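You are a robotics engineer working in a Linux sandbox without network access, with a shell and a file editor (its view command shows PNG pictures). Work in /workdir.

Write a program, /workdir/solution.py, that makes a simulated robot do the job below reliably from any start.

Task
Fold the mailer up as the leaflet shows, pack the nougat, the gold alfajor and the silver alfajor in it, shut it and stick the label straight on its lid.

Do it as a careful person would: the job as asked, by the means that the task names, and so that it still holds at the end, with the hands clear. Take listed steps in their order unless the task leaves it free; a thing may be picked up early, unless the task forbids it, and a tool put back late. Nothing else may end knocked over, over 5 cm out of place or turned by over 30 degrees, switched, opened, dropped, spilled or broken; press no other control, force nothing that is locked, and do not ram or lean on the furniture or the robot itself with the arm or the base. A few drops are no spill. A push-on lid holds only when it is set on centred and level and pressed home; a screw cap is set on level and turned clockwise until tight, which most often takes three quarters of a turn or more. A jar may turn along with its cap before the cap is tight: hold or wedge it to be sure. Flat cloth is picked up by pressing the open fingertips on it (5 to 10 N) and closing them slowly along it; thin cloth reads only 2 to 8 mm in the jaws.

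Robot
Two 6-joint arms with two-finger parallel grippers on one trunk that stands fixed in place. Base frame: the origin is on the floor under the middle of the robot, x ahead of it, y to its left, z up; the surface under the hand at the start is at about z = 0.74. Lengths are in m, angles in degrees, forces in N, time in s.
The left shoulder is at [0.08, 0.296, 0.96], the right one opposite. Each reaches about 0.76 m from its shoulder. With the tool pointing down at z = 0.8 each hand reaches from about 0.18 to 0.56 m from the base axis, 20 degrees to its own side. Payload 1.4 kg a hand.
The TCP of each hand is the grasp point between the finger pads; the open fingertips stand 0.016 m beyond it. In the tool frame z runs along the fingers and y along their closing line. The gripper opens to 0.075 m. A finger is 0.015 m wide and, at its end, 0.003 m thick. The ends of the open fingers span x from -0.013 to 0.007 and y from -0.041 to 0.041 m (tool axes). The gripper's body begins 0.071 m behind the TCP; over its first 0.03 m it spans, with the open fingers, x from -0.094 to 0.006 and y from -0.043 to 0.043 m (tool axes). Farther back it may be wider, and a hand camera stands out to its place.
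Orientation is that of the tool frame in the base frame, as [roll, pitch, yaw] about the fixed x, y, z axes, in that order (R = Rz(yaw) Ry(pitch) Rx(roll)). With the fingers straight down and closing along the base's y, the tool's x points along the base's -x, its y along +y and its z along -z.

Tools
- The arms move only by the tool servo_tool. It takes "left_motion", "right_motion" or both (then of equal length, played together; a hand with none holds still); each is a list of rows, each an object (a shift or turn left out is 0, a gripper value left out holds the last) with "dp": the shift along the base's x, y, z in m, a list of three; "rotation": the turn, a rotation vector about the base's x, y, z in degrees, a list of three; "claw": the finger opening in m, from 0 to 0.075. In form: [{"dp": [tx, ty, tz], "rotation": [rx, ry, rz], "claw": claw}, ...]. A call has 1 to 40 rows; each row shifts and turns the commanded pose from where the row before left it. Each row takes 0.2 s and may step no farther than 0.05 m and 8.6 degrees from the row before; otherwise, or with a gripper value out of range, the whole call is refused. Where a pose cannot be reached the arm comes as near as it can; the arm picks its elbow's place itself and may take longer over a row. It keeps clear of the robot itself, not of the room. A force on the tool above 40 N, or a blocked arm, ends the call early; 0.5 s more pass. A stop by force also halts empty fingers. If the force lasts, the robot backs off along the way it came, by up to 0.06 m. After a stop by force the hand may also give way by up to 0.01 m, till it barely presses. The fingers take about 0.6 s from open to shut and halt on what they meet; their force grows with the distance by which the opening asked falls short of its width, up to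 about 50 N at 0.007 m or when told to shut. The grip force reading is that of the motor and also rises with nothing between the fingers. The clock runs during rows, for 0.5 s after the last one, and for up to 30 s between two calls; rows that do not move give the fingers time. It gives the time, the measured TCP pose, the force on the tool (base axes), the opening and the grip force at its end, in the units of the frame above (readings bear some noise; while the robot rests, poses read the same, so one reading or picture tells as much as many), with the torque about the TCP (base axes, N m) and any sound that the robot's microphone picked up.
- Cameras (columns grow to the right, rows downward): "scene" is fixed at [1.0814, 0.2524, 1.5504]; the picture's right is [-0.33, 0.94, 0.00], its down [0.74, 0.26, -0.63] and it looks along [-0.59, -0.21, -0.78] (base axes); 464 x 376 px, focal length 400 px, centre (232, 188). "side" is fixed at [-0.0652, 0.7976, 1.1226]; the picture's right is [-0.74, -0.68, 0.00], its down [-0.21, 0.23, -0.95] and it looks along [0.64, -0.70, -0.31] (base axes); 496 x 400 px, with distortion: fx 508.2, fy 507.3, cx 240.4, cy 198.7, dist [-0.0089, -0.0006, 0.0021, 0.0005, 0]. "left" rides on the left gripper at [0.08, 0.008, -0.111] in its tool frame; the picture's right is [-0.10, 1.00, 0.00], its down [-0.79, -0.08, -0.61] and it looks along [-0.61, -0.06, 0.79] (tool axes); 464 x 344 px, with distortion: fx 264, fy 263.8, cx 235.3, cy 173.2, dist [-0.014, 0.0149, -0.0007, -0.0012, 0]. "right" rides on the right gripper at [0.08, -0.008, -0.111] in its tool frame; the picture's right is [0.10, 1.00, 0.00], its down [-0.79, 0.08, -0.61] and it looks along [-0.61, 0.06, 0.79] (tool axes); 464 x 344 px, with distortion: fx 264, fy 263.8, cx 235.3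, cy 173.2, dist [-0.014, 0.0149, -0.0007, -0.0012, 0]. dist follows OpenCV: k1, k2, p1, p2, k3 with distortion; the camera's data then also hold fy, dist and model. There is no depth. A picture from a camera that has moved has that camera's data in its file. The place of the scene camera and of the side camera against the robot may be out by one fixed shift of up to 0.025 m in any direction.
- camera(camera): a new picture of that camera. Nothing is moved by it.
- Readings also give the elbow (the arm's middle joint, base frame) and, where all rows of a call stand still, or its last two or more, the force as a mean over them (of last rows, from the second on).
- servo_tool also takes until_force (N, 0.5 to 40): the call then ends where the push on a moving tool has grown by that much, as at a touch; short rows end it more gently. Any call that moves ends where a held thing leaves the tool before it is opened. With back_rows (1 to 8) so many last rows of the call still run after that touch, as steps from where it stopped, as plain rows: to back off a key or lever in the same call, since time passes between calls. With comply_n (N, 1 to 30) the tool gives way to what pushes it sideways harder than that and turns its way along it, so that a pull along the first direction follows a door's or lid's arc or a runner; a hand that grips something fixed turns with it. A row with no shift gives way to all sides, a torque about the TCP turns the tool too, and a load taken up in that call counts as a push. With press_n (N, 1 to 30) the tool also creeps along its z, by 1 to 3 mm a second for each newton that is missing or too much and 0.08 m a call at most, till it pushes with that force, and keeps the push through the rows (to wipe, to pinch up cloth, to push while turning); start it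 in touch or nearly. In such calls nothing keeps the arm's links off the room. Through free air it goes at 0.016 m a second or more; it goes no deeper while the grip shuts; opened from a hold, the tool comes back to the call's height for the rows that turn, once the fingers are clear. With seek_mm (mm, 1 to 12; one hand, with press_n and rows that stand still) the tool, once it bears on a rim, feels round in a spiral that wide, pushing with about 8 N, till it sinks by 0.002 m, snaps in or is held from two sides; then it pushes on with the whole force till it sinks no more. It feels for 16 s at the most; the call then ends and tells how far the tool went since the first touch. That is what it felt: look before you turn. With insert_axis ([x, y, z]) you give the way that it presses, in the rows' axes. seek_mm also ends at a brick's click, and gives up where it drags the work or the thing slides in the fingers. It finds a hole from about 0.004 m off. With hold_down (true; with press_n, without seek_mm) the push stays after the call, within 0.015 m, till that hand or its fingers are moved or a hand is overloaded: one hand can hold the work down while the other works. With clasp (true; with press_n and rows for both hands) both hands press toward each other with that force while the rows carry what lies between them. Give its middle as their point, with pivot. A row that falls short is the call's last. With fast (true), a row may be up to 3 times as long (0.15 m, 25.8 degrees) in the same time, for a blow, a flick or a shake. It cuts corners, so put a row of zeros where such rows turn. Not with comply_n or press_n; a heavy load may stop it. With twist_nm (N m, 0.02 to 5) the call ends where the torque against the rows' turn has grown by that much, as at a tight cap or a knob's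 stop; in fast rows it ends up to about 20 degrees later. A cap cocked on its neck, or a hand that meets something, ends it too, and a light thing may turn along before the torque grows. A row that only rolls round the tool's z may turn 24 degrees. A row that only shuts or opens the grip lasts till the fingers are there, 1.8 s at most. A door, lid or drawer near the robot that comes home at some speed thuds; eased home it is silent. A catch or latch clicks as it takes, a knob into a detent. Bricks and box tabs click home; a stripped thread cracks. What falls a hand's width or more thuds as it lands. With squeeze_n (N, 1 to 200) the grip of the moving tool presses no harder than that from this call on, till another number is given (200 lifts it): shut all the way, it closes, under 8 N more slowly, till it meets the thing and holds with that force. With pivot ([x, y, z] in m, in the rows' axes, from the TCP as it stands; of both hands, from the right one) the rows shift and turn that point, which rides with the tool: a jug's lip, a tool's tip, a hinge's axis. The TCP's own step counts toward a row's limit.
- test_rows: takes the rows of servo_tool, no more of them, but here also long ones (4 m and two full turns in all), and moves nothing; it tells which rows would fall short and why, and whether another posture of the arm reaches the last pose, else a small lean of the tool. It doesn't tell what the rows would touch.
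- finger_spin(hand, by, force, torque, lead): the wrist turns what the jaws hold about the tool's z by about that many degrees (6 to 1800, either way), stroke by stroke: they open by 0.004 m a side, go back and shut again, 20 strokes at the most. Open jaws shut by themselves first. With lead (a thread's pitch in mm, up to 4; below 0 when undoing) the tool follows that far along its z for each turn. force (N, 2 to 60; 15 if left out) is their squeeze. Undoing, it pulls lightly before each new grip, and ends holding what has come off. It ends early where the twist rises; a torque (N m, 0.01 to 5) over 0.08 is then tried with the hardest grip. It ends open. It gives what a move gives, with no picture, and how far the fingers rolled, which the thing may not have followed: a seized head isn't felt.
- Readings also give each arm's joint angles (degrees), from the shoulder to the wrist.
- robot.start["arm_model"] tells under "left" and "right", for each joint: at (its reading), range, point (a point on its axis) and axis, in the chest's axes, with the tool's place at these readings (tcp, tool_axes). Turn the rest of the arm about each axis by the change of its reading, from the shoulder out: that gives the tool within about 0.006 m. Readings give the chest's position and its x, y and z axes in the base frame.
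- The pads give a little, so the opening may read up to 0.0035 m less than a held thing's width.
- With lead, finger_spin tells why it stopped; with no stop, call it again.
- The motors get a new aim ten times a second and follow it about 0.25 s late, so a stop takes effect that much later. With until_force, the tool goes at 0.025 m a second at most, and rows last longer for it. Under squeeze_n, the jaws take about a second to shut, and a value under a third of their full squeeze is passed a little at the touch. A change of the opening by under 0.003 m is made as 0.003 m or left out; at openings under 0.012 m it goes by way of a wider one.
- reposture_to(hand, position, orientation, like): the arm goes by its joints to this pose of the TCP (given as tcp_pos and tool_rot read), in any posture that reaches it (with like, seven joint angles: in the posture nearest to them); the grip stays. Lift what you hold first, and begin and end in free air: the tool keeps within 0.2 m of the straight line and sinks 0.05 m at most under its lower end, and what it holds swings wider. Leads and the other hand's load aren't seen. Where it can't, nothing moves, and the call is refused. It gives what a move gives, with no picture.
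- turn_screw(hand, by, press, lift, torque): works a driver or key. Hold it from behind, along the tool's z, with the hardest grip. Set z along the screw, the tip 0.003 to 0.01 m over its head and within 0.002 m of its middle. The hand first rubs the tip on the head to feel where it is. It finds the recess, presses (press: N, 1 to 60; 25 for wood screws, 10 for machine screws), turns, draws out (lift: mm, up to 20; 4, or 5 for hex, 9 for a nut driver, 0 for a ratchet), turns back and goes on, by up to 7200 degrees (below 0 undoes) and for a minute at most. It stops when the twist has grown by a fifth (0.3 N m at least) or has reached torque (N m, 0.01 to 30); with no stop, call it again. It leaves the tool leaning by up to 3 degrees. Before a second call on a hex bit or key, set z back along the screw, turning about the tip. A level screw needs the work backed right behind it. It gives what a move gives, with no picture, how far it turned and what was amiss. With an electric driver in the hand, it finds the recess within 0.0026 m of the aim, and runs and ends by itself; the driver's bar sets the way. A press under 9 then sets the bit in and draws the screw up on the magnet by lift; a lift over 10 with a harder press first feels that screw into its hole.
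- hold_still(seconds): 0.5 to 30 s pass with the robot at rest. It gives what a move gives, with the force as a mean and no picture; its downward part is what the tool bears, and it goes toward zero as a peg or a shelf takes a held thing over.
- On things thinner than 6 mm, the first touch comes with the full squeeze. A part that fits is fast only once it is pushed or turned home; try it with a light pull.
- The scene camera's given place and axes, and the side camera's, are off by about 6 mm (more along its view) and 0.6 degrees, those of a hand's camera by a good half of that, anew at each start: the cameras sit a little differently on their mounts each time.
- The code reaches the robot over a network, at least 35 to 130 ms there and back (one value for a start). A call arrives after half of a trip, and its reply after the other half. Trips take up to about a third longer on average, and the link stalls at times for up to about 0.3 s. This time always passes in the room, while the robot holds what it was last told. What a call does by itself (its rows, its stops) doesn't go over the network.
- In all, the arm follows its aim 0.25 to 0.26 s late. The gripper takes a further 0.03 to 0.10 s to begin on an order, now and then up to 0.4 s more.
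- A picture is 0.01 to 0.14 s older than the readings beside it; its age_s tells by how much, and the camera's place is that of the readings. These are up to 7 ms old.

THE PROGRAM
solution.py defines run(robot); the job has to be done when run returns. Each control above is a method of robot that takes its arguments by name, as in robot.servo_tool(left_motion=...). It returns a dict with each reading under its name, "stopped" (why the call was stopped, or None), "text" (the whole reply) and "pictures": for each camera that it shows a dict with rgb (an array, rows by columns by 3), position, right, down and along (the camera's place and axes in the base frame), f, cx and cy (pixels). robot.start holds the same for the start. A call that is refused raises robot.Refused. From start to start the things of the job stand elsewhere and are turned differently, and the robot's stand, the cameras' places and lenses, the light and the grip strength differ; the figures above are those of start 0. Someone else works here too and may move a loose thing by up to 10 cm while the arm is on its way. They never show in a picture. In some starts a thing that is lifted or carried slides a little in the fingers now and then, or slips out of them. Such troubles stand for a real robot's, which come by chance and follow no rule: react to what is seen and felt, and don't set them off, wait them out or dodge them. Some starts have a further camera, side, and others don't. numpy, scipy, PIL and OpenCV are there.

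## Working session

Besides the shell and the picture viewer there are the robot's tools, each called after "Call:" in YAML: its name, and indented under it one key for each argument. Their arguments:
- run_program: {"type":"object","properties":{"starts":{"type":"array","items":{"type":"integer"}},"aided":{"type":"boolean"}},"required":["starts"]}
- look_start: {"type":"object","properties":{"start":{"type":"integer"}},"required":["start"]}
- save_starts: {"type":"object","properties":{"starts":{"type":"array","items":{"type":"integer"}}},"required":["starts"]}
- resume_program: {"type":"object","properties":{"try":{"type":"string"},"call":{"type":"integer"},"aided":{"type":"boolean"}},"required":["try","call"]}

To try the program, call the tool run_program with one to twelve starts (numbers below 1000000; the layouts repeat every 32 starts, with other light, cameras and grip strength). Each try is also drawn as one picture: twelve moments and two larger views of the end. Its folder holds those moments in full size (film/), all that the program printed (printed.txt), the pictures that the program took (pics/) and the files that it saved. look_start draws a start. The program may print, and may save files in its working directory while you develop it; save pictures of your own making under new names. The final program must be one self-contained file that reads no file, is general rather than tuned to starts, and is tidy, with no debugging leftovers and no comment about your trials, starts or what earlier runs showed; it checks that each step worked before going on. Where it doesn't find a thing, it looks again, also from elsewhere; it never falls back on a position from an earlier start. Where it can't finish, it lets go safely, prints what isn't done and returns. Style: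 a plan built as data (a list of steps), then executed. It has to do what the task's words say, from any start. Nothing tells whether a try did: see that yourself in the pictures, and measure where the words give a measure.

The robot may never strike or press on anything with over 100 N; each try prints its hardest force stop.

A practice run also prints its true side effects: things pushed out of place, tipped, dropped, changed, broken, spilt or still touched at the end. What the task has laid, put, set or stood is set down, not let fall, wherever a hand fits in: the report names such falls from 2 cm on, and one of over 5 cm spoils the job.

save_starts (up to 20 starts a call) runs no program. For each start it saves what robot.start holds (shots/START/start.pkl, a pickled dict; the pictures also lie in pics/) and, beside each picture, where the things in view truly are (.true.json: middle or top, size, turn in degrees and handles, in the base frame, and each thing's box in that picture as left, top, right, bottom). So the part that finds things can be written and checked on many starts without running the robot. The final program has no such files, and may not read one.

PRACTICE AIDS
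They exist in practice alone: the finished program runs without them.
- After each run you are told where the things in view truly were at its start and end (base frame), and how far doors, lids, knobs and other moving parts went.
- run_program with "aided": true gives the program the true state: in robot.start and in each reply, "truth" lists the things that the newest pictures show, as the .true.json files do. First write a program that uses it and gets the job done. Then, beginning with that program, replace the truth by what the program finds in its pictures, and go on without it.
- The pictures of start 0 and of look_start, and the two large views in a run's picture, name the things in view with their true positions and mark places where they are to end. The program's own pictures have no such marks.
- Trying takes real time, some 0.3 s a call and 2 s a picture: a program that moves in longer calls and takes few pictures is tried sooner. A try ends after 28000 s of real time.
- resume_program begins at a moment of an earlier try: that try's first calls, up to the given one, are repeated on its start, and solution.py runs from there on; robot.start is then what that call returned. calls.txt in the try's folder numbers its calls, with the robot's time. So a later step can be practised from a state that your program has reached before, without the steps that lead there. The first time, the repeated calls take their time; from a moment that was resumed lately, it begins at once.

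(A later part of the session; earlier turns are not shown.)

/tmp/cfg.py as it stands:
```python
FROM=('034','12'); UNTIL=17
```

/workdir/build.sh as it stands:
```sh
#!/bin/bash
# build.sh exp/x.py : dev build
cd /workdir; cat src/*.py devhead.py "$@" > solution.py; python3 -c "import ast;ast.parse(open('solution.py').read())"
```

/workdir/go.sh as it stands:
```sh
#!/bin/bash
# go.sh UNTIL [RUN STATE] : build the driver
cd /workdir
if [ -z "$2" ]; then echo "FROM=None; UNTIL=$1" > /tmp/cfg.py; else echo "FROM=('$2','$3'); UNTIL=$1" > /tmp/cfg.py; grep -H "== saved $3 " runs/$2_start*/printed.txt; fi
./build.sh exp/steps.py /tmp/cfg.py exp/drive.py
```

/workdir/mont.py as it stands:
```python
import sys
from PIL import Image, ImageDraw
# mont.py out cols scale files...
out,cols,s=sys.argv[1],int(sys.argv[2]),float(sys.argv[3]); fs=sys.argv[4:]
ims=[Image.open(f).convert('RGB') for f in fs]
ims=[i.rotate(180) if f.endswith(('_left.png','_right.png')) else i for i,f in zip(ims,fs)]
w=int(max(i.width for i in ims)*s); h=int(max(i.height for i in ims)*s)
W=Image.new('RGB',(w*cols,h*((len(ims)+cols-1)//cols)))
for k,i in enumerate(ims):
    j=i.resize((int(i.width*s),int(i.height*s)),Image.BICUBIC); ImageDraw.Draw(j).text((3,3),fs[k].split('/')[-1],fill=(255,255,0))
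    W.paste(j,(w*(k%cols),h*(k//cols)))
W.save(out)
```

```bash
cd /workdir; cat exp/steps.py exp/drive.py devhead.py exp/offline.py; nproc; ls runs | tail -8
```

```text
def span(side,*values): return sorted(SIDES[side]*v for v in values)
ON_BASE=Press("base",(-0.03,0.04),(-0.2,0.2))
def front_ear(side): return Carry(side+" front ear",None,((-0.108,-0.102,-0.095),span(side,0.1,0.108,0.118)),span(side,-50,0,20),(0,25),{side+" front ear":FULL_FOLD},72,ON_BASE)
def back_ear(side): return [Pry(side+" back ear",None,(0.075,0.085,0.098),(56,46,38),40),
   Carry(side+" back ear",None,((0.075,0.088,0.105),span(side,0.095,0.1,0.105)),span(side,-135,-90,-45),(22,32),{side+" back ear":FULL_FOLD},72)]
def by_ear(side,peak,enough,keep): return Carry(side+" back ear",side,((0.085,0.095,0.105),span(side,0.098,0.103,0.11)),span(side,-150,-45),(0,),{"back":peak,side+" back ear":88},enough,keep=keep)
def steps(near,far): return [Slide(),
       Pry("front",None,(0.025,0.04,0.06),(48,40,32),33),
       Carry("front",None,((-0.1,-0.09,-0.08),(-0.06,0.06)),(-50,0,50),(22,32),{"front":FULL_FOLD},72),
       front_ear("left"),front_ear("right"),*back_ear(far),*back_ear(near),
       Hold(far,Press("base",(-0.04,0.03),span(far,0.14,0.22))),by_ear(near,62,22,False),by_ear(near,88,80,True),Release(far),Roll(far),Release(near),Keep(far),Roll(near),Release(far)
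       ]
def steps_of(job): return steps(*(("left","right") if job.mailer.frame[1,3]>0.0 else ("right","left")))
TRIES=1
TRIES=1

def run(robot):
    if FROM is None:
        rig=Rig(Counted(robot)); job=Job(rig); T=all_truth(rig.robot)
        job.mailer=calibrate(rig); true_fixtures(job,T); save(job,'0'); first=0
    else:
        job=load(robot,'/workdir/runs/%s_start%d/state_%s.pkl'%(FROM[0],start_number(),FROM[1])); first=int(FROM[1])
    job.edge=job.mailer.frame[0,3]-EDGES[start_number()%32] if not hasattr(job,'edge') else job.edge
    if not hasattr(job,'sides'): job.sides=('left','right') if job.mailer.frame[1,3]>0 else ('right','left')
    STEPS=steps(*job.sides)
    for k in range(first,min(UNTIL,len(STEPS))):
        try:
            for attempt in range(getattr(STEPS[k],'tries',TRIES)):
                if STEPS[k].done(job): break
                STEPS[k].perform(job) if hasattr(STEPS[k],'perform') else job.perform(STEPS[k])
            if not STEPS[k].done(job): raise Unfinished('not done')
        except Unfinished as e: print('UNFINISHED',k,e); break
        save(job,str(k+1))

EDGES=[.112,.112,.104,.1,.11,.132,.126,.18,.166,.166,.202,.146,.206,.118,.162,.116,.13,.148,.13,.1,.106,.148,.132,.134,.178,.152,.136,.138,.19,.13,.124,.142]

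# ---- development only
import pickle, os, time, json
np.set_printoptions(precision=4, suppress=True, linewidth=200)
T0 = time.time(); SPENT={'t':0}
def trace(*a):
    print(*a, flush=True)
class Counted:
    """robot proxy which counts the calls"""
    def __init__(self, robot, n=0):
        self.r, self.n, self.start, self.Refused, self.truth, self.sounds = robot, n, robot.start, robot.Refused, {}, []
        self.note(robot.start)
    def note(self, rep):
        for t in rep.get('truth', []) or []: self.truth[t['name']] = t
        self.fresh = {t['name']: t for t in rep.get('truth', []) or []}
    def __getattr__(self, k):
        if k.startswith('__'): raise AttributeError(k)
        def f(**kw):
            t=time.time(); rep = getattr(self.r, k)(**kw); self.n += 1; self.note(rep); e=SPENT.setdefault(k,[0,0,0,0]); e[0]+=1; e[1]+=time.time()-t; e[2]+=len(rep.get('pictures') or {}); e[3]+=rep.get('time',0) and rep['time']-SPENT['t']; SPENT['t']=rep.get('time',SPENT['t'])
            for line in rep['text'].split('\n'):
                if not line.startswith(('time', 'left_', 'right_', 'chest', 'left joints', 'right joints', 'taken', 'truth')) and k != 'camera':
                    trace('   [%d %s] %s' % (self.n, k, line[:220]))
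            return rep
        return f
def save(obj, tag):
    rig = obj if isinstance(obj, Rig) else obj.rig
    r = rig.robot; rig.robot = None
    d = {'obj': obj, 'n': r.n, 'truth': r.truth}
    import copyreg, io
    class P(pickle.Pickler):
        def reducer_override(self, o):
            if type(o).__name__ in DEVCLASSES and not isinstance(o, type):
                return (getattr, (_Ref(type(o).__name__), 'blank'), o.__dict__)
            if isinstance(o, _Ref): return (__import__('operator').itemgetter(0), ([o],))
            return NotImplemented
        def persistent_id(self, o):
            return o.name if isinstance(o, _Ref) else None
    P(open('state_%s.pkl' % tag, 'wb')).dump(d); rig.robot = r
    trace('== saved', tag, 'call', r.n, 'sim %.0f' % rig.reply['time'], 'real %.0f' % (time.time() - T0), {k:np.round(v).astype(int).tolist() for k,v in SPENT.items() if k!='t'})
DEVCLASSES = ('Rig', 'Hand', 'Chain', 'Mailer', 'View', 'Job', 'Thing', 'Fit')
class _Ref:
    def __init__(self, name): self.name = name
    @property
    def blank(self): c = globals()[self.name]; return c.__new__(c)
def load_state(path):
    class U(pickle.Unpickler):
        def persistent_load(self, name): return _Ref(name)
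    return U(open(path, 'rb')).load()
def load(robot, path):
    d = load_state(path); obj = d['obj']; rig = obj if isinstance(obj, Rig) else obj.rig
    rig.robot = Counted(robot, d['n']); rig.robot.truth = {**d['truth'], **rig.robot.truth}
    for h in rig.hands.values():
        if not hasattr(h,'touch'): h.touch=()
        if not hasattr(h,'load'): h.load=np.r_[h.force,0,0,0]
    if getattr(obj,'kept',0) is None: obj.kept=[]
    return obj
def short(n):
    return ''.join({'left':'L','right':'R','front':'f','back':'b','outer':'o','inner':'i','top':'t','ear':'e','wall':'','lid':'lid','wing':'w','tuck':'','flap':'flap','mailer':''}.get(w,w) for w in n.split())
def angles(rig):
    T=rig.robot.fresh; m=T.get('mailer')
    return ' '.join('%s%.0f'%(short(k),t['now']) for k,t in sorted(T.items()) if 'now' in t and abs(t['now'])>=0.5)+(' M%s %.0f'%(m['centre'],m['yaw']+90) if m else '')
def tip_at(point, axes, at=(0, 0, 0.0146)):
    return pose(np.asarray(point) - axes @ np.asarray(at, float), axes)
TRUE_NAME={'front':'mailer front wall','back':'mailer back wall','lid':'mailer lid','flap':'mailer tuck flap'}
for _s in SIDES: TRUE_NAME.update({f'{_s} front ear':f'mailer {_s} front ear',f'{_s} back ear':f'mailer {_s} back ear',f'{_s} outer':f'mailer {_s} outer wall',f'{_s} top':f'mailer {_s} wall top',f'{_s} inner':f'mailer {_s} inner wall',f'{_s} wing':f'mailer {_s} lid wing'})
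def true_pose(m): return pose([*m['centre'][:2],0.7415],rot(EZ,m['yaw']+90))
def report(job,fit):
    T=job.rig.robot.fresh; M=job.mailer; out=''
    if 'mailer' in T and hasattr(job,'to_mine'):
        g=gap(job.to_mine@true_pose(T['mailer']),M.frame); out='err %.1f %.1f %.1f'%(g[0]*1e3,g[1]*1e3,math.degrees(g[5]))
    for n in NAMES[1:]:
        t=T.get(TRUE_NAME[n],{}).get('now')
        if abs(M[n])>1 or (t and abs(t)>1.5): out+=' %s %.0f/%s'%(short(TRUE_NAME[n]),M[n],'?' if t is None else '%.0f'%t)
    trace('  look',fit.agreement,out)
def show_plan(job,action,plans,cost,worst,p,way):
    trace('PLAN',type(action).__name__,getattr(action,'panel',''),[getattr(w,'name',w) for w in way],'cost %.2f worst %.2f'%(cost,worst),len(plans),' '.join('%s=%.3g'%kv for kv in p.items()),'call',getattr(job.rig.robot,'n',0))
    if worst>0.7:
        judge.verbose=max(0.7,worst-0.15); judge(action.script(job,p,*way),job.solids(),job.kept); judge.verbose=False
def true_fixtures(job,T):
    job.to_mine=X=job.mailer.frame@inv(true_pose(T['mailer']))
    for n in ('label feeder','label','nougat','gold alfajor','silver alfajor'):
        if n in T: job.fixtures[n]=(X@pose(T[n]['centre'],rot(EZ,T[n]['yaw'])),np.array(T[n]['size'])/2)
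def upgrade(rig):
    for h in rig.hands.values():
        c=Chain(rig.robot.start['arm_model'][h.name],np.array(rig.robot.start['chest position'])) if 'arm_model' in rig.robot.start else None
        if not hasattr(h,'force'): h.force=np.zeros(3)

def culprits(placed,around):
    out=[]
    for h,(c,touch) in placed.items():
        v={n:float(crowding(c,{n:b},touch+('table',)).max()) for n,b in around.items()}; v['table']=float(crowding(c,{},touch).max())
        n=max(v,key=v.get)
        if v[n]>0.6: out.append(h.name[0]+':'+n)
    return out
def show_move(job,phases,paths):
    trace('  %-7s'%phases,' '.join('%s off%s F%s'%(h.name[0],(gap(h.goal,h.tool())[:3]@job.mailer.frame[:3,:3]*1e3).round().astype(int),(h.push()@job.mailer.frame[:3,:3]).round(1)) for h in paths).replace('  ',' '),angles(job.rig))
def start_number():
    return int(os.getcwd().split('start')[-1])
def all_truth(robot):
    T={}
    import glob
    for f in glob.glob('/workdir/shots/%d/pics/*.true.json'%(start_number()%32)):
        for t in json.load(open(f))['things']: T.setdefault(t['name'],t)
    T.update(robot.truth); return T
STEPWISE=False
exec(open('/workdir/dev.py').read()); exec(open('/workdir/exp/steps.py').read())
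def fake_job(s,x=0.39):
    st=start_of(s); T=truth_of(s)
    class R: start=st; Refused=Exception
    rig=Rig(R()); job=Job(rig); job.mailer=Mailer(true_pose(T['mailer'])); true_fixtures(job,T)
    if x: job.mailer.frame[0,3]=x
    return job
def dry(job,first,last,STEPS=None):
    out=[]
    for k,a in enumerate((STEPS or steps_of(job))[:last]):
        if k==0: continue
        if isinstance(a,Release): job.kept.remove(job.rig.hands[a.side]); continue
        if k<first and isinstance(a,(Pry,Carry)) and not getattr(a,'keep',0):
            job.mailer=job.mailer.folded({a.panel:a.enough+4}) if isinstance(a,Pry) else a.rest(job.mailer); continue
        w=0
        for n in range(3):
            worst,p,way=job.plan(a); sc=a.script(job,p,*way); w=max(w,worst)
            for m in sc:
                if m.phase=='later': continue
                job.mailer=m.mailer
                for h,st in m.stops.items(): h.motor=h.solve(st.tool)[0]; h.goal=st.tool; h.claw=float(st.claw); h.load=st.load(); h.touch=st.touch
            if getattr(a,'keep',0) or isinstance(a,(Keep,Hold)): job.kept.append(way[0])
            if a.done(job): break
        out.append((k,w,way[0].name[0]))
    return out
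if __name__=='__main__':
  first,last=map(int,sys.argv[1].split(':'))
  for s in map(int,sys.argv[2:]):
    job=fake_job(s); print('start',s,job.mailer.frame[:2,3],round(yaw_of(job.mailer.frame)))
    dry(job,first,last)
2
029_start14
030_start14
031_start14
032_start14
033_start14
034_start14
035_start14
036_start14
```

```bash
cd /workdir; ./go.sh 14 031 4
```

```text
runs/031_start14/printed.txt:== saved 4 call 125 sim 257 real 276
```

Call:
resume_program:
  try: "031_start14"
  call: 125
  aided: true

```text
start 14: the program ran to its end; ended at 837 s after 298 calls; force stops 0; side effects: sb box left back ear is still touched; sb box right inner is still touched; picture: runs/037_start14/film.png
truly, at the start (base frame, m): mailer middle [0.456, 0.097, 0.741], turned -85.0 degrees; nougat middle [0.643, 0.29, 0.748], turned -30.0 degrees; mailer inside top [0.46, 0.097, 0.743], turned -85.0 degrees; gold alfajor middle [0.465, -0.243, 0.749], turned -52.0 degrees; silver alfajor middle [0.514, -0.333, 0.749], turned 104.0 degrees; label middle [0.549, -0.16, 0.815], turned -93.0 degrees; mailer front wall middle [0.366, 0.089, 0.741], turned to -0.0 degrees (shut 90.0, open 0.0); mailer left front ear middle [0.358, 0.193, 0.741], turned to -0.0 degrees (shut 90.0, open 0.0); mailer right inner wall middle [0.473, -0.102, 0.741], turned to 0.0 degrees (shut 90.0, open 0.0); mailer left outer wall middle [0.445, 0.216, 0.741], turned to -0.0 degrees (shut 90.0, open 0.0); mailer right front ear middle [0.376, -0.015, 0.741], turned to -0.0 degrees (shut 90.0, open 0.0); mailer right wall top middle [0.469, -0.063, 0.741], turned to 0.0 degrees (shut 90.0, open 0.0); mailer left wall top middle [0.442, 0.256, 0.741], turned to 0.0 degrees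 (shut 90.0, open 0.0); mailer right outer wall middle [0.466, -0.023, 0.741], turned to -0.0 degrees (shut 90.0, open 0.0); mailer left inner wall middle [0.439, 0.295, 0.741], turned to 0.0 degrees (shut 90.0, open 0.0); label feeder middle [0.59, -0.163, 0.777], turned -93.0 degrees
truly, at the end (base frame, m): mailer middle [0.403, 0.11, 0.741], turned -78.0 degrees; nougat middle [0.643, 0.29, 0.748], turned -30.0 degrees; mailer inside top [0.407, 0.111, 0.743], turned -78.0 degrees; gold alfajor middle [0.465, -0.243, 0.749], turned -52.0 degrees; silver alfajor middle [0.514, -0.333, 0.749], turned 104.0 degrees; label middle [0.549, -0.16, 0.815], turned -93.0 degrees; mailer left back ear middle [0.417, 0.196, 0.778], turned to 86.5 degrees (shut 90.0, open 0.0); mailer right inner wall middle [0.423, 0.019, 0.824], turned to 63.6 degrees (shut 90.0, open 0.0); mailer right wall top middle [0.43, -0.012, 0.805], turned to 35.9 degrees (shut 90.0, open 0.0); mailer right lid wing middle [0.483, 0.026, 0.866], turned to 0.9 degrees (shut 90.0, open 0.0); mailer left outer wall middle [0.378, 0.227, 0.746], turned to 7.7 degrees (shut 90.0, open 0.0); mailer left front ear middle [0.347, 0.183, 0.781], turned to 81.1 degrees (shut 90.0, open 0.0); mailer right front ear middle [0.383, 0.021, 0.781], turned to 83.4 degrees (shut 90.0, open 0.0); mailer left lid wing middle [0.441, 0.22, 0.866], turned to 0.2 degrees (shut 90.0, open 0.0); mailer right outer wall middle [0.425, 0.008, 0.772], turned to 55.0 degrees (shut 90.0, open 0.0); mailer right back ear middle [0.452, 0.037, 0.778], turned to 84.9 degrees (shut 90.0, open 0.0)
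truly, parts that move: mailer front wall turns from 90 (shut) to 0 (open) degrees: -0 at the start, -0 to 92.6 on the way, 75.8 at the end; mailer left front ear turns from 90 (shut) to 0 (open) degrees: -0 at the start, -0 to 81.5 on the way, 81.1 at the end; mailer right inner wall turns from 90 (shut) to 0 (open) degrees: 0 at the start, 0 to 106.1 on the way, 63.6 at the end; mailer left outer wall turns from 90 (shut) to 0 (open) degrees: -0 at the start, -0 to 20.9 on the way, 7.7 at the end; mailer right front ear turns from 90 (shut) to 0 (open) degrees: -0 at the start, -1.2 to 141.3 on the way, 83.4 at the end; mailer right wall top turns from 90 (shut) to 0 (open) degrees: 0 at the start, -0.4 to 63.1 on the way, 35.9 at the end; mailer left wall top turns from 90 (shut) to 0 (open) degrees: 0 at the start, 0 to 0.2 on the way, 0.1 at the end; mailer right outer wall turns from 90 (shut) to 0 (open) degrees: -0 at the start, -2.5 to 90.5 on the way, 55 at the end
0, 0), (0.0, 0), (0.02, 3), (0.8, 0), (0.0, 0)] ['l:back']
  key roll ['right'] [(0.0, 0), (0.0, 0), (0.0, 3), (0.8, 0), (0.32, 36)] ['l:back']
  key roll ['right'] [(0.0, 0), (0.0, 0), (0.12, 40), (0.8, 0), (0.36, 36)] ['l:back']
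  key roll ['right'] [(0.0, 0), (0.0, 0), (0.19, 40), (0.8, 0), (0.15, 36)] ['l:back']
  key leave ['right'] [(0.0, 0), (0.0, 0), (0.19, 40), (0.8, 0), (0.15, 36)] ['l:back']
  key leave ['right'] [(0.0, 0), (0.0, 0), (0.0, 0), (0.8, 0), (0.0, 0)] ['l:back']
  look [(255, 311), (37, 46), (84, 203)] err -2.7 -0.4 -1.0 f 77/76 b 86/87 Lfe 83/81 Lbe 83/86 Rfe 82/? Rbe 87/?
  tip     r off[-2 -1 1] F[4. 0.8 0.1] l off[-11  4 -12] F[-1.  1.1 -8.7] b87 Lbe84 Lfe81 Lo21 M[0.401, 0.114, 0.771] 13
  under   r off[-3 0 1] F[ 3.4 1.2 -0.3] l off[-11  4 -12] F[ 1.2  0. -10.4] b86 Lbe85 Lfe81 Lo21 Ri1 Ro1 M[0.401, 0.114, 0.771] 13
  under   r off[-2 -2 2] F[ 4.1 2.5 -0.8] l off[-11  5 -11] F[ 1.9 -0.4 -11.1] b86 Lbe85 Lfe81 Lo21 Ri2 Ro5 Rt2 M[0.401, 0.114, 0.771] 13
  lift    r off[-2 -3 4] F[ 4.  3.1 -0.7] l off[-12  6 -11] F[ 0.1 0.6 -8.8] b86 Lbe85 Lfe81 Lo11 Ri6 Ro23 Rt7 M[0.402, 0.11, 0.756] 14
  lift    r off[-3 -3 0] F[ 3.7 2.9 -0.6] l off[-10  7 -10] F[-1.6 0.5 -6.5] b87 Lbe85 Lfe81 Lo8 Ri6 Rlidw1 Ro49 Rt6 M[0.402, 0.109, 0.741] 13
  push    r off[-3 1 5] F[ 9.1 8.1 -6.4] Lbe86 Lfe81 Lo8 Rbe90 Rfe90 Ri6 Rlidw1 Ro90 Rt9 M[0.402, 0.109, 0.741] 13
  push    r off[ 6 3 16] F[ 7.5 8.4 -6.3] Lbe86 Lfe81 Lo8 Rbe91 Rfe90 Ri13 Rlidw1 Ro90 Rt28 M[0.402, 0.109, 0.741] 13
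  roll    r off[10 5 19] F[ 2.9 2.7 -5.8] Lbe86 Lfe81 Lo8 Rbe92 Rfe92 Ri28 Rlidw1 Ro90 Rt42 M[0.402, 0.11, 0.741] 12
  roll    r off[21 7 35] F[ 2.4 2.3 -8.4] Lbe87 Lfe81 Lo8 Rbe94 Rfe94 Ri32 Rlidw1 Ro90 Rt58 M[0.401, 0.11, 0.741] 12
  roll    r off[21 7 42] F[ 5.2  1.9 -10.7] Lbe87 Lfe81 Lo8 Rbe96 Rfe95 Ri41 Rlidw1 Ro90 Rt61 M[0.401, 0.11, 0.742] 12
  roll    r off[23 6 44] F[ 7.1  3. -11.7] Lbe86 Lfe81 Lo8 Rbe97 Rfe96 Ri62 Rlidw1 Ro90 Rt63 M[0.402, 0.11, 0.742] 12
  opening 0.0069 Lbe86 Lfe81 Lo8 Rbe95 Rfe93 Ri102 Rlidw1 Ro90 Rt56 M[0.403, 0.11, 0.742] 13
  leave   r off[ 2 -3 2] F[-0.3 -0.2 2. ] Lbe86 Lfe81 Lo8 Rbe85 Rfe83 Ri64 Rlidw1 Ro55 Rt36 M[0.403, 0.11, 0.741] 12
  look [(215, 303), (12, 44), (11, 50)] err -0.5 0.2 -0.5 f 76/? b 86/? Lfe 83/81 Lbe 85/86 Lo -0/8 Rfe 90/83 Rbe 90/85 Ro 90/55 Rt 90/36 Ri 90/64
== saved 14 call 423 sim 837 real 1033 {'servo_tool': [166, 739, 0, 771], 'reposture_to': [2, 5, 0, 2], 'camera': [119, 88, 119, 0], 'hold_still': [11, 110, 0, 63]}
```

```bash
cd /workdir; grep -v "^  key" runs/037_start14/printed.txt | cut -c1-220 | head -150; ls runs/037_start14/pics | tail -20
```

```text
PLAN Carry right front ear ['left', 1, 0] cost 2.03 worst 0.25 1 u=-0.106 v=-0.111 aim=-15.2 hold u=-0.00562 hold v=-0.2 hold heading=0.177 hold pitch=22.1 hold roll=28 call 125
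   [126 servo_tool] left hand out of reach, approached as far as the arm can: row 27 (row 27: the arm would meet the other arm; short by 0.003 m and 1.0 degrees)
cut short None ['left hand out of reach, approached as far as the arm can: row 27 (row 27: the arm would meet the other arm; short by 0.003 m and 1.0 degrees)']
  look [(344, 415), (107, 162), (122, 149)] err -0.6 -0.3 0.2 f 84/82 Lfe 82/82
  around  l off[-1 0 -1] F[0. 0.4 0.3] f82 Lfe82 Rfe-1 M[0.405, 0.102, 0.742] 6
  shut    l off[ 1 -1 0] F[-0.3 0.4 0.5] f84 Lfe82 Rfe-1 M[0.405, 0.102, 0.742] 6
  opening 0.002
  fold    l off[1 0 0] F[-0.5 0.1 -0.5] f83 Lfe82 Rfe141 Ro-0 M[0.405, 0.102, 0.742] 6
  dwell   l off[1 1 0] F[-0.5 0.2 -0.4] f83 Lfe82 Rfe141 Ri0 Ro-1 M[0.405, 0.102, 0.742] 6
  ease    l off[ 1 -1 1] F[-0.3 0.3 -0.2] f84 Lfe82 Rfe82 Ri0 Ro-1 M[0.405, 0.102, 0.742] 6
  leave   l off[ 0 2 -1] F[-0.1 -0.1 -0. ] f82 Lfe82 Rfe82 Ri0 Ro-1 M[0.405, 0.102, 0.742] 6
  look [(332, 418), (208, 248), (100, 158)] err -0.1 0.4 0.2 f 84/82 Lfe 82/82 Rfe 40/82
PLAN Carry right front ear ['left', 1, 0] cost 1.68 worst 0.25 1 u=-0.105 v=-0.109 aim=-12.2 hold u=-0.00795 hold v=-0.2 hold heading=-22.2 hold pitch=14.6 hold roll=30 call 148
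  look [(361, 427), (163, 181), (158, 204)] err 1.2 -0.4 0.8 f 84/82 Lfe 82/82 Rfe 40/82
  around  l off[ 2 1 17] F[ 1.6 -1.9 -7.7] f93 Lfe82 Rfe69 M[0.405, 0.102, 0.742] 6
  shut    l off[ 7 -2 18] F[ 0.8 -1.7 -7.4] b1 f90 Lfe82 Rbe6 Rfe66 Rlidw4 Ro7 M[0.405, 0.101, 0.751] 6
  opening 0.0
  fold    l off[ 15 -18 18] F[-0.4 0.9 -5.8] f92 Lfe82 Rbe1 Rfe88 M[0.405, 0.102, 0.742] 6
  dwell   l off[ 14 -17 18] F[-0.4 0.9 -6.1] f92 Lfe82 Rbe1 Rfe91 M[0.405, 0.102, 0.742] 6
  ease    l off[ 3 -5 4] F[ 0.1 0.1 -0.9] f84 Lfe82 Rbe1 Rfe88 Rlidw1 M[0.405, 0.102, 0.742] 6
  leave   l off[ 0 1 -1] F[-0.1 -0.2 0.1] f76 Lfe81 Rbe1 Rfe83 Ri0 Rlidw1 Ro-1 M[0.405, 0.102, 0.742] 6
  look [(384, 422), (185, 254), (160, 203)] err -0.1 0.5 -0.8 f 84/76 Lfe 82/81 Rfe 83/83
== saved 5 call 167 sim 369 real 185 {'servo_tool': [27, 128, 0, 353], 'reposture_to': [1, 1, 0, 1], 'camera': [12, 10, 12, 0], 'hold_still': [2, 24, 0, 15]}
PLAN Pry right back ear ['left', -1, 56] cost 0.17 worst 0.03 1 side=0.962 along=0.083 pitch=12.4 end pitch=0.338 tilt=0.4 call 167
  look [(372, 400), (111, 138), (151, 170)] err 0.7 -2.7 -0.5 f 84/76 Lfe 82/? Rfe 83/83
  near    l off[-7 6 0] F[ 0.2 -0. -2.2] f76 Rfe83 Rlidw1 M[0.405, 0.102, 0.742] 7
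  press   l off[-4 2 3] F[ 0.8 -1.2 -14.3] f76 Rfe83 Rlidw1 M[0.408, 0.098, 0.742] 7
  opening 0.0376 0.0578
  look [(316, 402), (109, 136), (149, 170)] err 1.1 -3.8 -0.2 f 83/76 Lfe 82/? Rfe 83/83
PLAN Pry right back ear ['left', -1, 56] cost 0.34 worst 0.11 1 side=-0.469 along=0.0776 pitch=14 end pitch=1.94 tilt=0.4 call 181
  look [(357, 416), (112, 138), (149, 167)] err 0.7 -2.9 -0.3 f 82/76 Lfe 82/? Rfe 83/83
  near    l off[-3 3 -3] F[0. 0.2 0. ] f76 Rfe83 Rlidw1 M[0.408, 0.098, 0.742] 8
  press   l off[-3 2 1] F[ 0.8 -1.7 -12.9] f76 Rfe83 Rlidw1 M[0.408, 0.098, 0.742] 8
  opening 0.0498 0.05779877702475799
  roll    l off[-2 1 -6] F[ 0.1  0.4 -11.2] f76 Rbe0 Rfe83 Rlidw1 M[0.408, 0.097, 0.742] 8
  opening 0.0356
  leave   l off[-2 2 -1] F[-0.2 -0. -0.3] f76 Rbe1 Rfe83 Rlidw1 M[0.408, 0.099, 0.741] 8
  look [(353, 374), (83, 101), (160, 179)] err -0.8 -1.5 -0.2 f 78/76 Lfe 82/? Rfe 82/83
PLAN Pry right back ear ['left', -1, 56] cost 0.34 worst 0.17 1 side=0.427 along=0.0774 pitch=12.9 end pitch=0.896 tilt=0.4 call 196
  look [(349, 386), (113, 138), (147, 165)] err -0.0 -2.8 -0.0 f 77/76 Lfe 82/? Rfe 82/83
  near    l off[-1 1 -1] F[-0.3 0.1 -0.4] f76 Rbe1 Rfe83 Rlidw1 M[0.408, 0.099, 0.741] 8
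  press   l off[-4 1 1] F[ 1.2 -1.7 -12.6] f76 Rbe1 Rfe83 Rlidw1 M[0.408, 0.099, 0.741] 8
  opening 0.0492 0.05779819974237091
  roll    l off[-1 0 -1] F[ 0.4 -0.3 -12.5] f76 Rbe56 Rfe83 Rlidw1 M[0.408, 0.099, 0.742] 8
  opening 0.0436
  leave   l off[-2 1 -3] F[-0.1 0.3 0.7] f76 Rbe29 Rfe83 Rlidw1 M[0.407, 0.1, 0.742] 8
  look [(339, 358), (95, 122), (168, 187)] err 0.2 -2.0 -0.2 f 77/76 Lfe 82/? Rfe 82/83 Rbe 29/29
PLAN Pry right back ear ['left', -1, 56] cost 0.14 worst 0.08 1 side=0.455 along=0.0816 pitch=10.2 end pitch=2.34 tilt=1.08 call 212
  look [(342, 367), (105, 139), (166, 183)] err 1.1 -3.2 -0.0 f 77/76 Lfe 82/? Rfe 82/83 Rbe 29/29
  near    l off[-3 2 -4] F[-0.  0.1 0.5] f76 Rfe83 Rlidw1 M[0.408, 0.1, 0.741] 9
  press   l off[ 2 -2 0] F[ 0.3 -1.3 -11.7] f76 Rfe83 Rlidw1 M[0.409, 0.099, 0.742] 9
  opening 0.0449 0.05162030991823673
  roll    l off[ 1 2 -5] F[ -0.3  0. -11.7] f76 Rbe9 Rfe83 Rlidw1 M[0.41, 0.097, 0.742] 9
  opening 0.0307
  leave   l off[-3 3 -3] F[ 0.1 -0.3 -0.2] f76 Rbe9 Rfe83 Rlidw1 M[0.409, 0.097, 0.742] 9
  look [(318, 345), (88, 111), (163, 182)] err 0.0 -1.4 -0.4 f 77/76 Lfe 82/? Rfe 82/83 Rbe 10/9
PLAN Pry right back ear ['left', -1, 56] cost 0.21 worst 0.11 1 side=0.206 along=0.0798 pitch=11.2 end pitch=1.38 tilt=0.781 call 227
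  look [(341, 374), (118, 147), (149, 170)] err 0.7 -2.7 -0.3 f 77/76 Lfe 82/? Rfe 82/83 Rbe 9/9
  near    l off[-5 5 -3] F[ 0.1 -0.3 -0.2] f76 Rfe83 Rlidw1 M[0.41, 0.096, 0.742] 9
  press   l off[-4 1 -1] F[ 0.4 -1.7 -12.6] f76 Rbe9 Rfe83 Rlidw1 M[0.411, 0.094, 0.742] 10
  opening 0.0561 0.05715158906873521
  roll    l off[-3 2 0] F[ 1.  -1.5 -13.9] f76 Rbe68 Rfe83 Rlidw1 M[0.411, 0.098, 0.742] 10
  opening 0.0413
  leave   l off[-5 4 -5] F[ 0.3 -0.3 -0.1] f76 Rbe37 Rfe83 Rlidw1 M[0.411, 0.098, 0.742] 10
  look [(326, 346), (92, 115), (171, 193)] err -0.4 -1.8 -0.1 f 76/76 Lfe 82/? Rfe 82/83 Rbe 36/37
PLAN Pry right back ear ['left', -1, 56] cost 0.20 worst 0.13 1 side=-0.966 along=0.0797 pitch=10.8 end pitch=1.56 tilt=0.952 call 243
  look [(341, 366), (102, 128), (159, 189)] err 0.4 -2.7 0.1 f 77/76 Lfe 81/? Rfe 82/83 Rbe 37/37
  near    l off[-6 5 -4] F[ 0.5 -0.5 0.5] f76 Rfe83 Rlidw1 M[0.41, 0.1, 0.742] 10
  press   l off[-2 0 -1] F[ 0.3 -0.9 -12.5] f76 Rfe83 Rlidw1 M[0.411, 0.099, 0.742] 11
  opening 0.0277 0.04810570976011987
  look [(310, 354), (95, 130), (150, 171)] err 1.2 -3.3 0.2 f 77/76 Lfe 81/? Rfe 82/83 Rbe 12/11
PLAN Pry right back ear ['left', -1, 56] cost 0.36 worst 0.16 1 side=0.523 along=0.0769 pitch=12.5 end pitch=2.72 tilt=0.866 call 256
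  look [(340, 370), (118, 152), (149, 168)] err 0.9 -2.7 0.2 f 77/76 Lfe 81/? Rfe 82/83 Rbe 11/11
  near    l off[-4 3 -4] F[ 0.2 -0.2 0.8] f76 Rfe83 Rlidw1 M[0.412, 0.095, 0.741] 10
  press   l off[-1 0 -1] F[ 0.6 -1.6 -11.6] f76 Rbe11 Rfe83 Rlidw1 M[0.412, 0.095, 0.742] 10
  opening 0.0512 0.05683990433232234
  roll    l off[-3 2 -1] F[ 0.8 -0.9 -12.5] f76 Rbe68 Rfe83 Rlidw1 M[0.412, 0.096, 0.742] 11
  opening 0.0446
  leave   l off[-6 3 -5] F[ 0.2 -0.1 0.6] f76 Rbe37 Rfe83 Rlidw1 M[0.412, 0.096, 0.742] 11
  look [(324, 349), (92, 115), (177, 193)] err -0.2 -1.9 -0.6 f 77/76 Lfe 81/? Rfe 82/83 Rbe 37/37
PLAN Pry right back ear ['left', -1, 56] cost 0.25 worst 0.13 1 side=0.948 along=0.0783 pitch=11.1 end pitch=1.87 tilt=0.449 call 272
  look [(323, 367), (97, 128), (163, 185)] err 1.1 -2.8 0.2 f 77/76 Lfe 81/? Rfe 82/83 Rbe 37/37
  near    l off[-5 2 -4] F[ 0.4 -0.1 0.9] f76 Rbe29 Rfe83 Rlidw1 M[0.409, 0.104, 0.742] 10
  press   l off[-2 2 1] F[ 0.7 -1.5 -12.7] f76 Rbe29 Rfe83 Rlidw1 M[0.409, 0.104, 0.742] 10
  opening 0.0426 0.048102970766166105
  roll    l off[-5 4 0] F[ 1.5 -3. -13.6] f76 Rbe93 Rfe83 Rlidw1 M[0.409, 0.103, 0.742] 10
  opening 0.0373
  leave   l off[-4 4 -3] F[ 0.5 -0.8 -0.2] f76 Rbe52 Rfe83 Rlidw1 M[0.41, 0.1, 0.741] 10
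  look [(320, 350), (91, 116), (138, 205)] err -0.5 -0.2 0.0 f 76/76 Lfe 81/? Rfe 82/83 Rbe 51/52
== saved 6 call 288 sim 586 real 517 {'servo_tool': [96, 371, 0, 552], 'reposture_to': [1, 1, 0, 1], 'camera': [60, 41, 60, 0], 'hold_still': [6, 55, 0, 33]}
PLAN Carry right back ear ['left', 1, 32] cost 1.54 worst 0.40 5 u=0.0978 v=-0.102 aim=71.8 call 288
  look [(363, 398), (97, 129), (128, 198)] err 0.2 0.1 0.0 f 77/76 Lfe 81/? Rfe 82/83 Rbe 53/52
  around  l off[-1 0 5] F[ 0.3 -0. -2.2] f76 Rbe52 Rfe83 Rlidw1 M[0.41, 0.101, 0.742] 10
  shut    l off[ 1 -4 13] F[ 0.7 0.1 -4.4] f76 Rbe86 Rfe83 Rlidw1 M[0.416, 0.101, 0.742] 9
  opening 0.0023
  fold    l off[-1 3 4] F[ 1.9 -3.3 -9.9] f76 Rbe143 Rfe83 Rlidw1 M[0.417, 0.101, 0.742] 9
  dwell   l off[-1 3 4] F[ 1.8 -3.2 -10.2] f76 Rbe144 Rfe83 Rlidw1 M[0.417, 0.101, 0.742] 9
  ease    l off[ 3 -9 12] F[ 0.7 0.8 -3.1] f76 Rbe84 Rfe83 Rlidw1 M[0.418, 0.097, 0.742] 9
  leave   l off[-1 2 7] F[ 0.6 -0.4 -2.2] f76 Rbe85 Rfe83 Rlidw1 M[0.416, 0.102, 0.742] 9
  look [(383, 411), (117, 155), (207, 226)] err 0.4 -1.1 0.0 f 77/76 Lfe 81/? Rfe 82/83 Rbe 82/85
== saved 7 call 303 sim 623 real 597 {'servo_tool': [104, 425, 0, 581], 'reposture_to': [1, 1, 0, 1], 'camera': [66, 45, 66, 0], 'hold_still': [7, 71, 0, 41]}
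PLAN Pry left back ear ['left', 1, 56] cost 0.37 worst 0.26 1 side=0.275 along=0.0941 pitch=2.26 end pitch=19 tilt=1.4 call 303
  look [(217, 235), (130, 162), (240, 253)] err 0.4 -0.5 0.3 f 76/76 Lfe 81/81 Rfe 82/? Rbe 82/85
  near    l off[-5 2 -3] F[ 0.3 -0.1 0.5] f76 Lfe81 Rbe85 M[0.416, 0.102, 0.742] 9
  press   l off[3 2 0] F[ 0.4  1.3 -12.3] Lfe81 Rbe85 M[0.416, 0.102, 0.742] 9
  opening 0.0413 0.0578
  roll    l off[3 1 2] F[ -0.5  0.4 -12.6] f76 Lbe55 Lfe81 Rbe85 M[0.416, 0.104, 0.742] 10
  opening 0.0413
  leave   l off[0 0 3] F[-0.1 0.3 -1.5] f76 Lbe28 Lfe81 Rbe85 M[0.416, 0.104, 0.742] 10
  look [(259, 278), (97, 120), (236, 251)] err 0.3 -0.2 -0.3 f 76/76 Lfe 81/81 Lbe 31/28 Rfe 82/? Rbe 82/85
PLAN Pry left back ear ['left', 1, 56] cost 1.11 worst 0.49 1 side=0.555 along=0.098 pitch=1.24 end pitch=22.7 tilt=0.895 call 319
  look [(228, 248), (123, 157), (235, 252)] err 0.5 -1.1 -0.2 f 76/76 Lfe 81/81 Lbe 30/28 Rfe 82/? Rbe 82/85
  near    l off[-1 1 0] F[ 0. -0. -0.1] f76 Lbe28 Lfe81 Rbe85 M[0.416, 0.104, 0.742] 10
  press   l off[-2 2 -1] F[ 0.9  1.2 -11.6] f76 Lbe28 Lfe81 Rbe85 M[0.416, 0.104, 0.742] 10
  opening 0.0432 0.05111099995735317
   [329 servo_tool] stopped in row 17 (left hand): the held thing left the tool; the commanded pose is now the measured one
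cut short stopped in row 17 (left hand): the held thing left the tool; the commanded pose is now the measured one []
  roll    l off[0 1 1] F[ 0.3 -0.8 -0.6] f76 Lbe107 Lfe81 Rbe85 M[0.416, 0.106, 0.742] 10
  opening 0.0281
  leave   l off[ 0 -1 0] F[-0.2 0.3 -0.4] f76 Lbe58 Lfe81 Rbe85 M[0.414, 0.107, 0.742] 10
  look [(242, 303), (75, 94), (232, 248)] err -0.1 0.6 0.3 f 76/76 Lfe 81/81 Lbe 58/58 Rfe 82/? Rbe 82/85
== saved 8 call 335 sim 679 real 695 {'servo_tool': [122, 495, 0, 631], 'reposture_to': [2, 5, 0, 2], 'camera': [78, 54, 78, 0], 'hold_still': [8, 78, 0, 46]}
PLAN Carry left back ear ['left', -1, 22] cost 2.20 worst 0.67 6 u=0.0974 v=0.103 aim=-68.8 call 335
  look [(245, 281), (118, 139), (231, 247)] err 0.1 -0.4 0.5 f 76/76 Lfe 81/81 Lbe 60/58 Rfe 82/? Rbe 82/85
  around  l off[-2 1 -3] F[-0.3 0.2 1. ] f76 Lbe58 Lfe81 Rbe85 M[0.414, 0.107, 0.742] 10
  shut    l off[1 2 0] F[ 0. -0.5 0.7] f76 Lbe82 Lfe81 lid0 Rbe85 M[0.415, 0.111, 0.743] 11
  opening 0.002
  fold    l off[ 2 -1 0] F[-0.1 -0.3 -7.1] f76 Lbe142 Lfe81 lid0 Rbe85 M[0.413, 0.111, 0.742] 10
  dwell   l off[ 2 -1 -1] F[-0.1 -0.3 -7.2] f76 Lbe142 Lfe81 lid0 Rbe85 M[0.413, 0.111, 0.742] 10
  ease    l off[0 0 1] F[ 0.5 -0.3 -0.8] f76 Lbe82 Lfe81 lid0 Rbe85 M[0.413, 0.109, 0.742] 10
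  leave   l off[-3 0 -1] F[ 0.5 -0. -0.3] f76 Lbe82 Lfe81 Rbe85 M[0.413, 0.109, 0.742] 10
  look [(297, 322), (113, 162), (231, 246)] err 0.4 -1.1 0.2 f 76/76 Lfe 81/81 Lbe 83/82 Rfe 82/? Rbe 82/85
== saved 9 call 350 sim 715 real 758 {'servo_tool': [130, 534, 0, 660], 'reposture_to': [2, 5, 0, 2], 'camera': [84, 58, 84, 0], 'hold_still': [9, 91, 0, 53]}
PLAN Hold  ['right'] cost 0.00 worst 0.00 1 hold u=-0.04 hold v=-0.213 hold heading=-37.8 hold pitch=10.1 hold roll=-0.0594 call 350
  look [(236, 257), (279, 378), (44, 85)] err 1.3 -0.6 0.3 f 76/76 Lfe 81/? Lbe 83/? Rfe 82/83 Rbe 84/85
== saved 10 call 357 sim 728 real 772 {'servo_tool': [134, 546, 0, 673], 'reposture_to': [2, 5, 0, 2], 'camera': [87, 60, 87, 0], 'hold_still': [9, 91, 0, 53]}
PLAN Carry left back ear ['left', -1, 0] cost 1.38 worst 0.26 2 u=0.0962 v=0.107 aim=-99.6 call 357
  look [(226, 242), (112, 172), (26, 68)] err -0.1 -0.7 -0.1 f 76/? Lfe 81/? Lbe 83/82 Rfe 82/83 Rbe 84/?
  around  l off[2 0 1] F[ 0.1 0.1 -0.2] Lbe82 Rfe83 M[0.413, 0.109, 0.742] 10
  shut    l off[ 1 -1 1] F[ 0.1 0.1 -0.1] Lbe82 Rfe83 M[0.413, 0.109, 0.742] 10
  opening 0.002
  fold    l off[-1 0 0] F[ 1.1 -0.4 -7.4] b62 Lbe88 Lfe81 M[0.413, 0.109, 0.741] 10
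  dwell   l off[-1 0 0] F[ 1. -0.4 -7.6] b62 Lbe88 Lfe81 M[0.413, 0.109, 0.741] 10
  ease    l off[2 0 0] F[-0.5 0.2 1.3] b32 Lbe83 Lfe81 M[0.413, 0.109, 0.742] 10
  leave   l off[-2 1 -1] F[ 0.4 -0.1 0.1] b29 Lbe83 Lfe81 Rfe83 M[0.413, 0.109, 0.742] 10
  look [(295, 315), (138, 187), (15, 54)] err 0.4 -0.8 0.0 f 76/? b 29/29 Lfe 80/81 Lbe 83/83 Rfe 82/83 Rbe 87/?
== saved 11 call 372 sim 762 real 843 {'servo_tool': [142, 591, 0, 699], 'reposture_to': [2, 5, 0, 2], 'camera': [93, 65, 93, 0], 'hold_still': [10, 105, 0, 61]}
PLAN Carry left back ear ['left', -1, 0] cost 1.42 worst 0.33 2 u=0.105 v=0.1 aim=-128 call 372
  look [(208, 222), (89, 162), (13, 56)] err 0.3 -3.0 -0.1 f 77/? b 28/29 Lfe 80/81 Lbe 83/83 Rfe 82/83 Rbe 87/?
  around  l off[-5 2 -8] F[1. 0. 2.7] b28 Lbe83 Lfe81 M[0.413, 0.109, 0.742] 10
443_right.json
443_right.png
445_right.json
445_right.png
447_right.json
447_right.png
449_right.json
449_right.png
451_right.json
451_right.png
453_right.json
453_right.png
455_right.json
455_right.png
460_scene.json
460_scene.png
461_left.json
461_left.png
462_right.json
462_right.png
```

View /workdir/runs/037_start14/film.png

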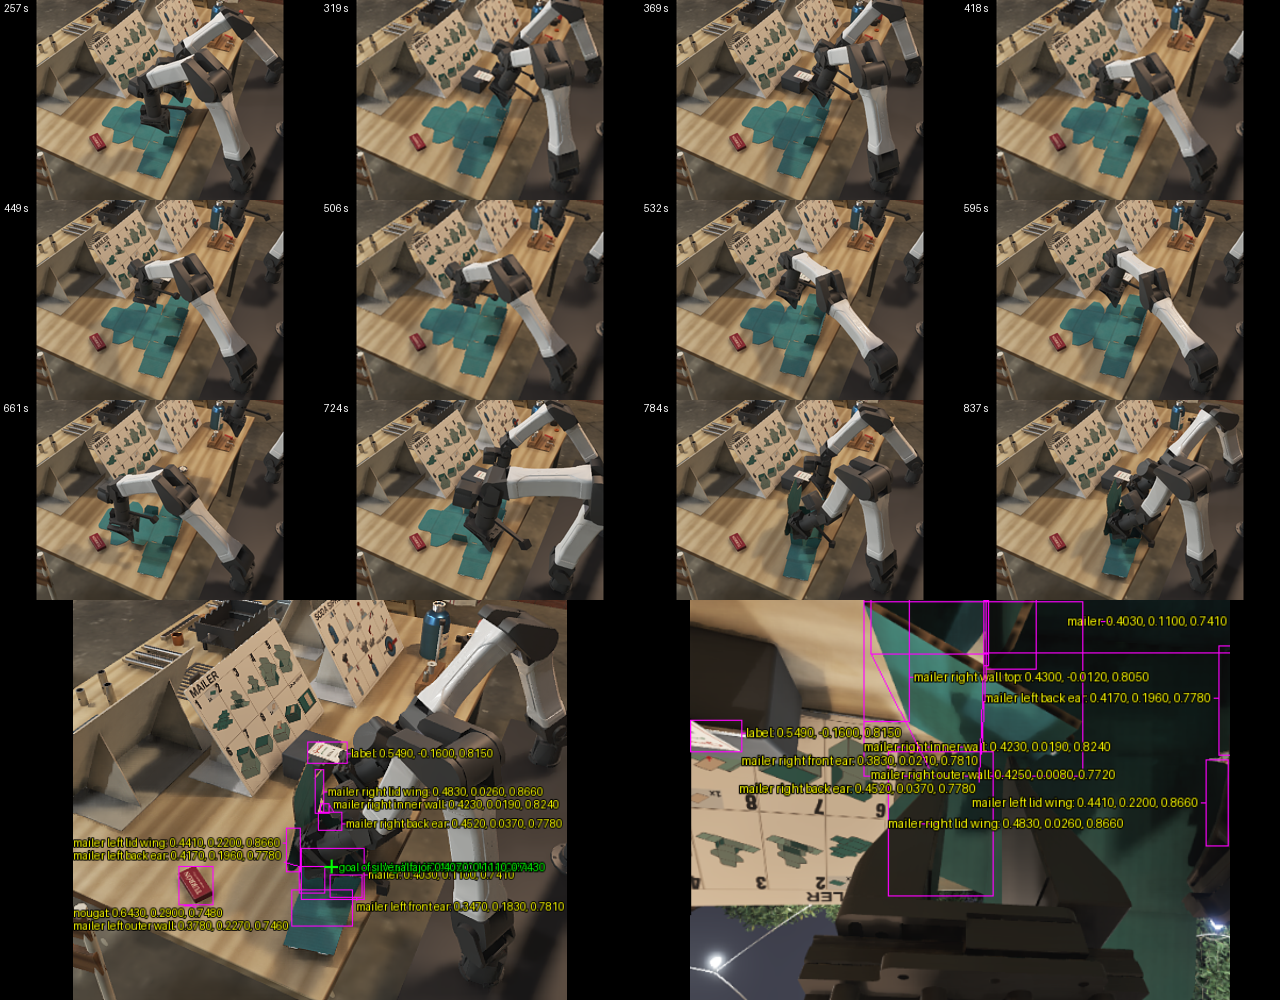

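```bash
cd /workdir; ls runs/037_start14/pics | grep png | tail -16 | tr '\n' ' '; cd runs/037_start14/pics; python3 /workdir/mont.py /workdir/v/a.png 3 1 $(ls *_right.png | tail -12 | head -11 | tail -9); grep -n "PLAN Roll" ../printed.txt
```

```text
432_left.png 433_right.png 435_right.png 437_right.png 439_right.png 441_right.png 443_right.png 445_right.png 447_right.png 449_right.png 451_right.png 453_right.png 455_right.png 460_scene.png 461_left.png 462_right.png 160:PLAN Roll  ['right', 22] cost 15.17 worst 0.80 3 u=0.00662 low pitch=14.6 pitch=48.7 low roll=59.3 roll=48.5 call 390
```

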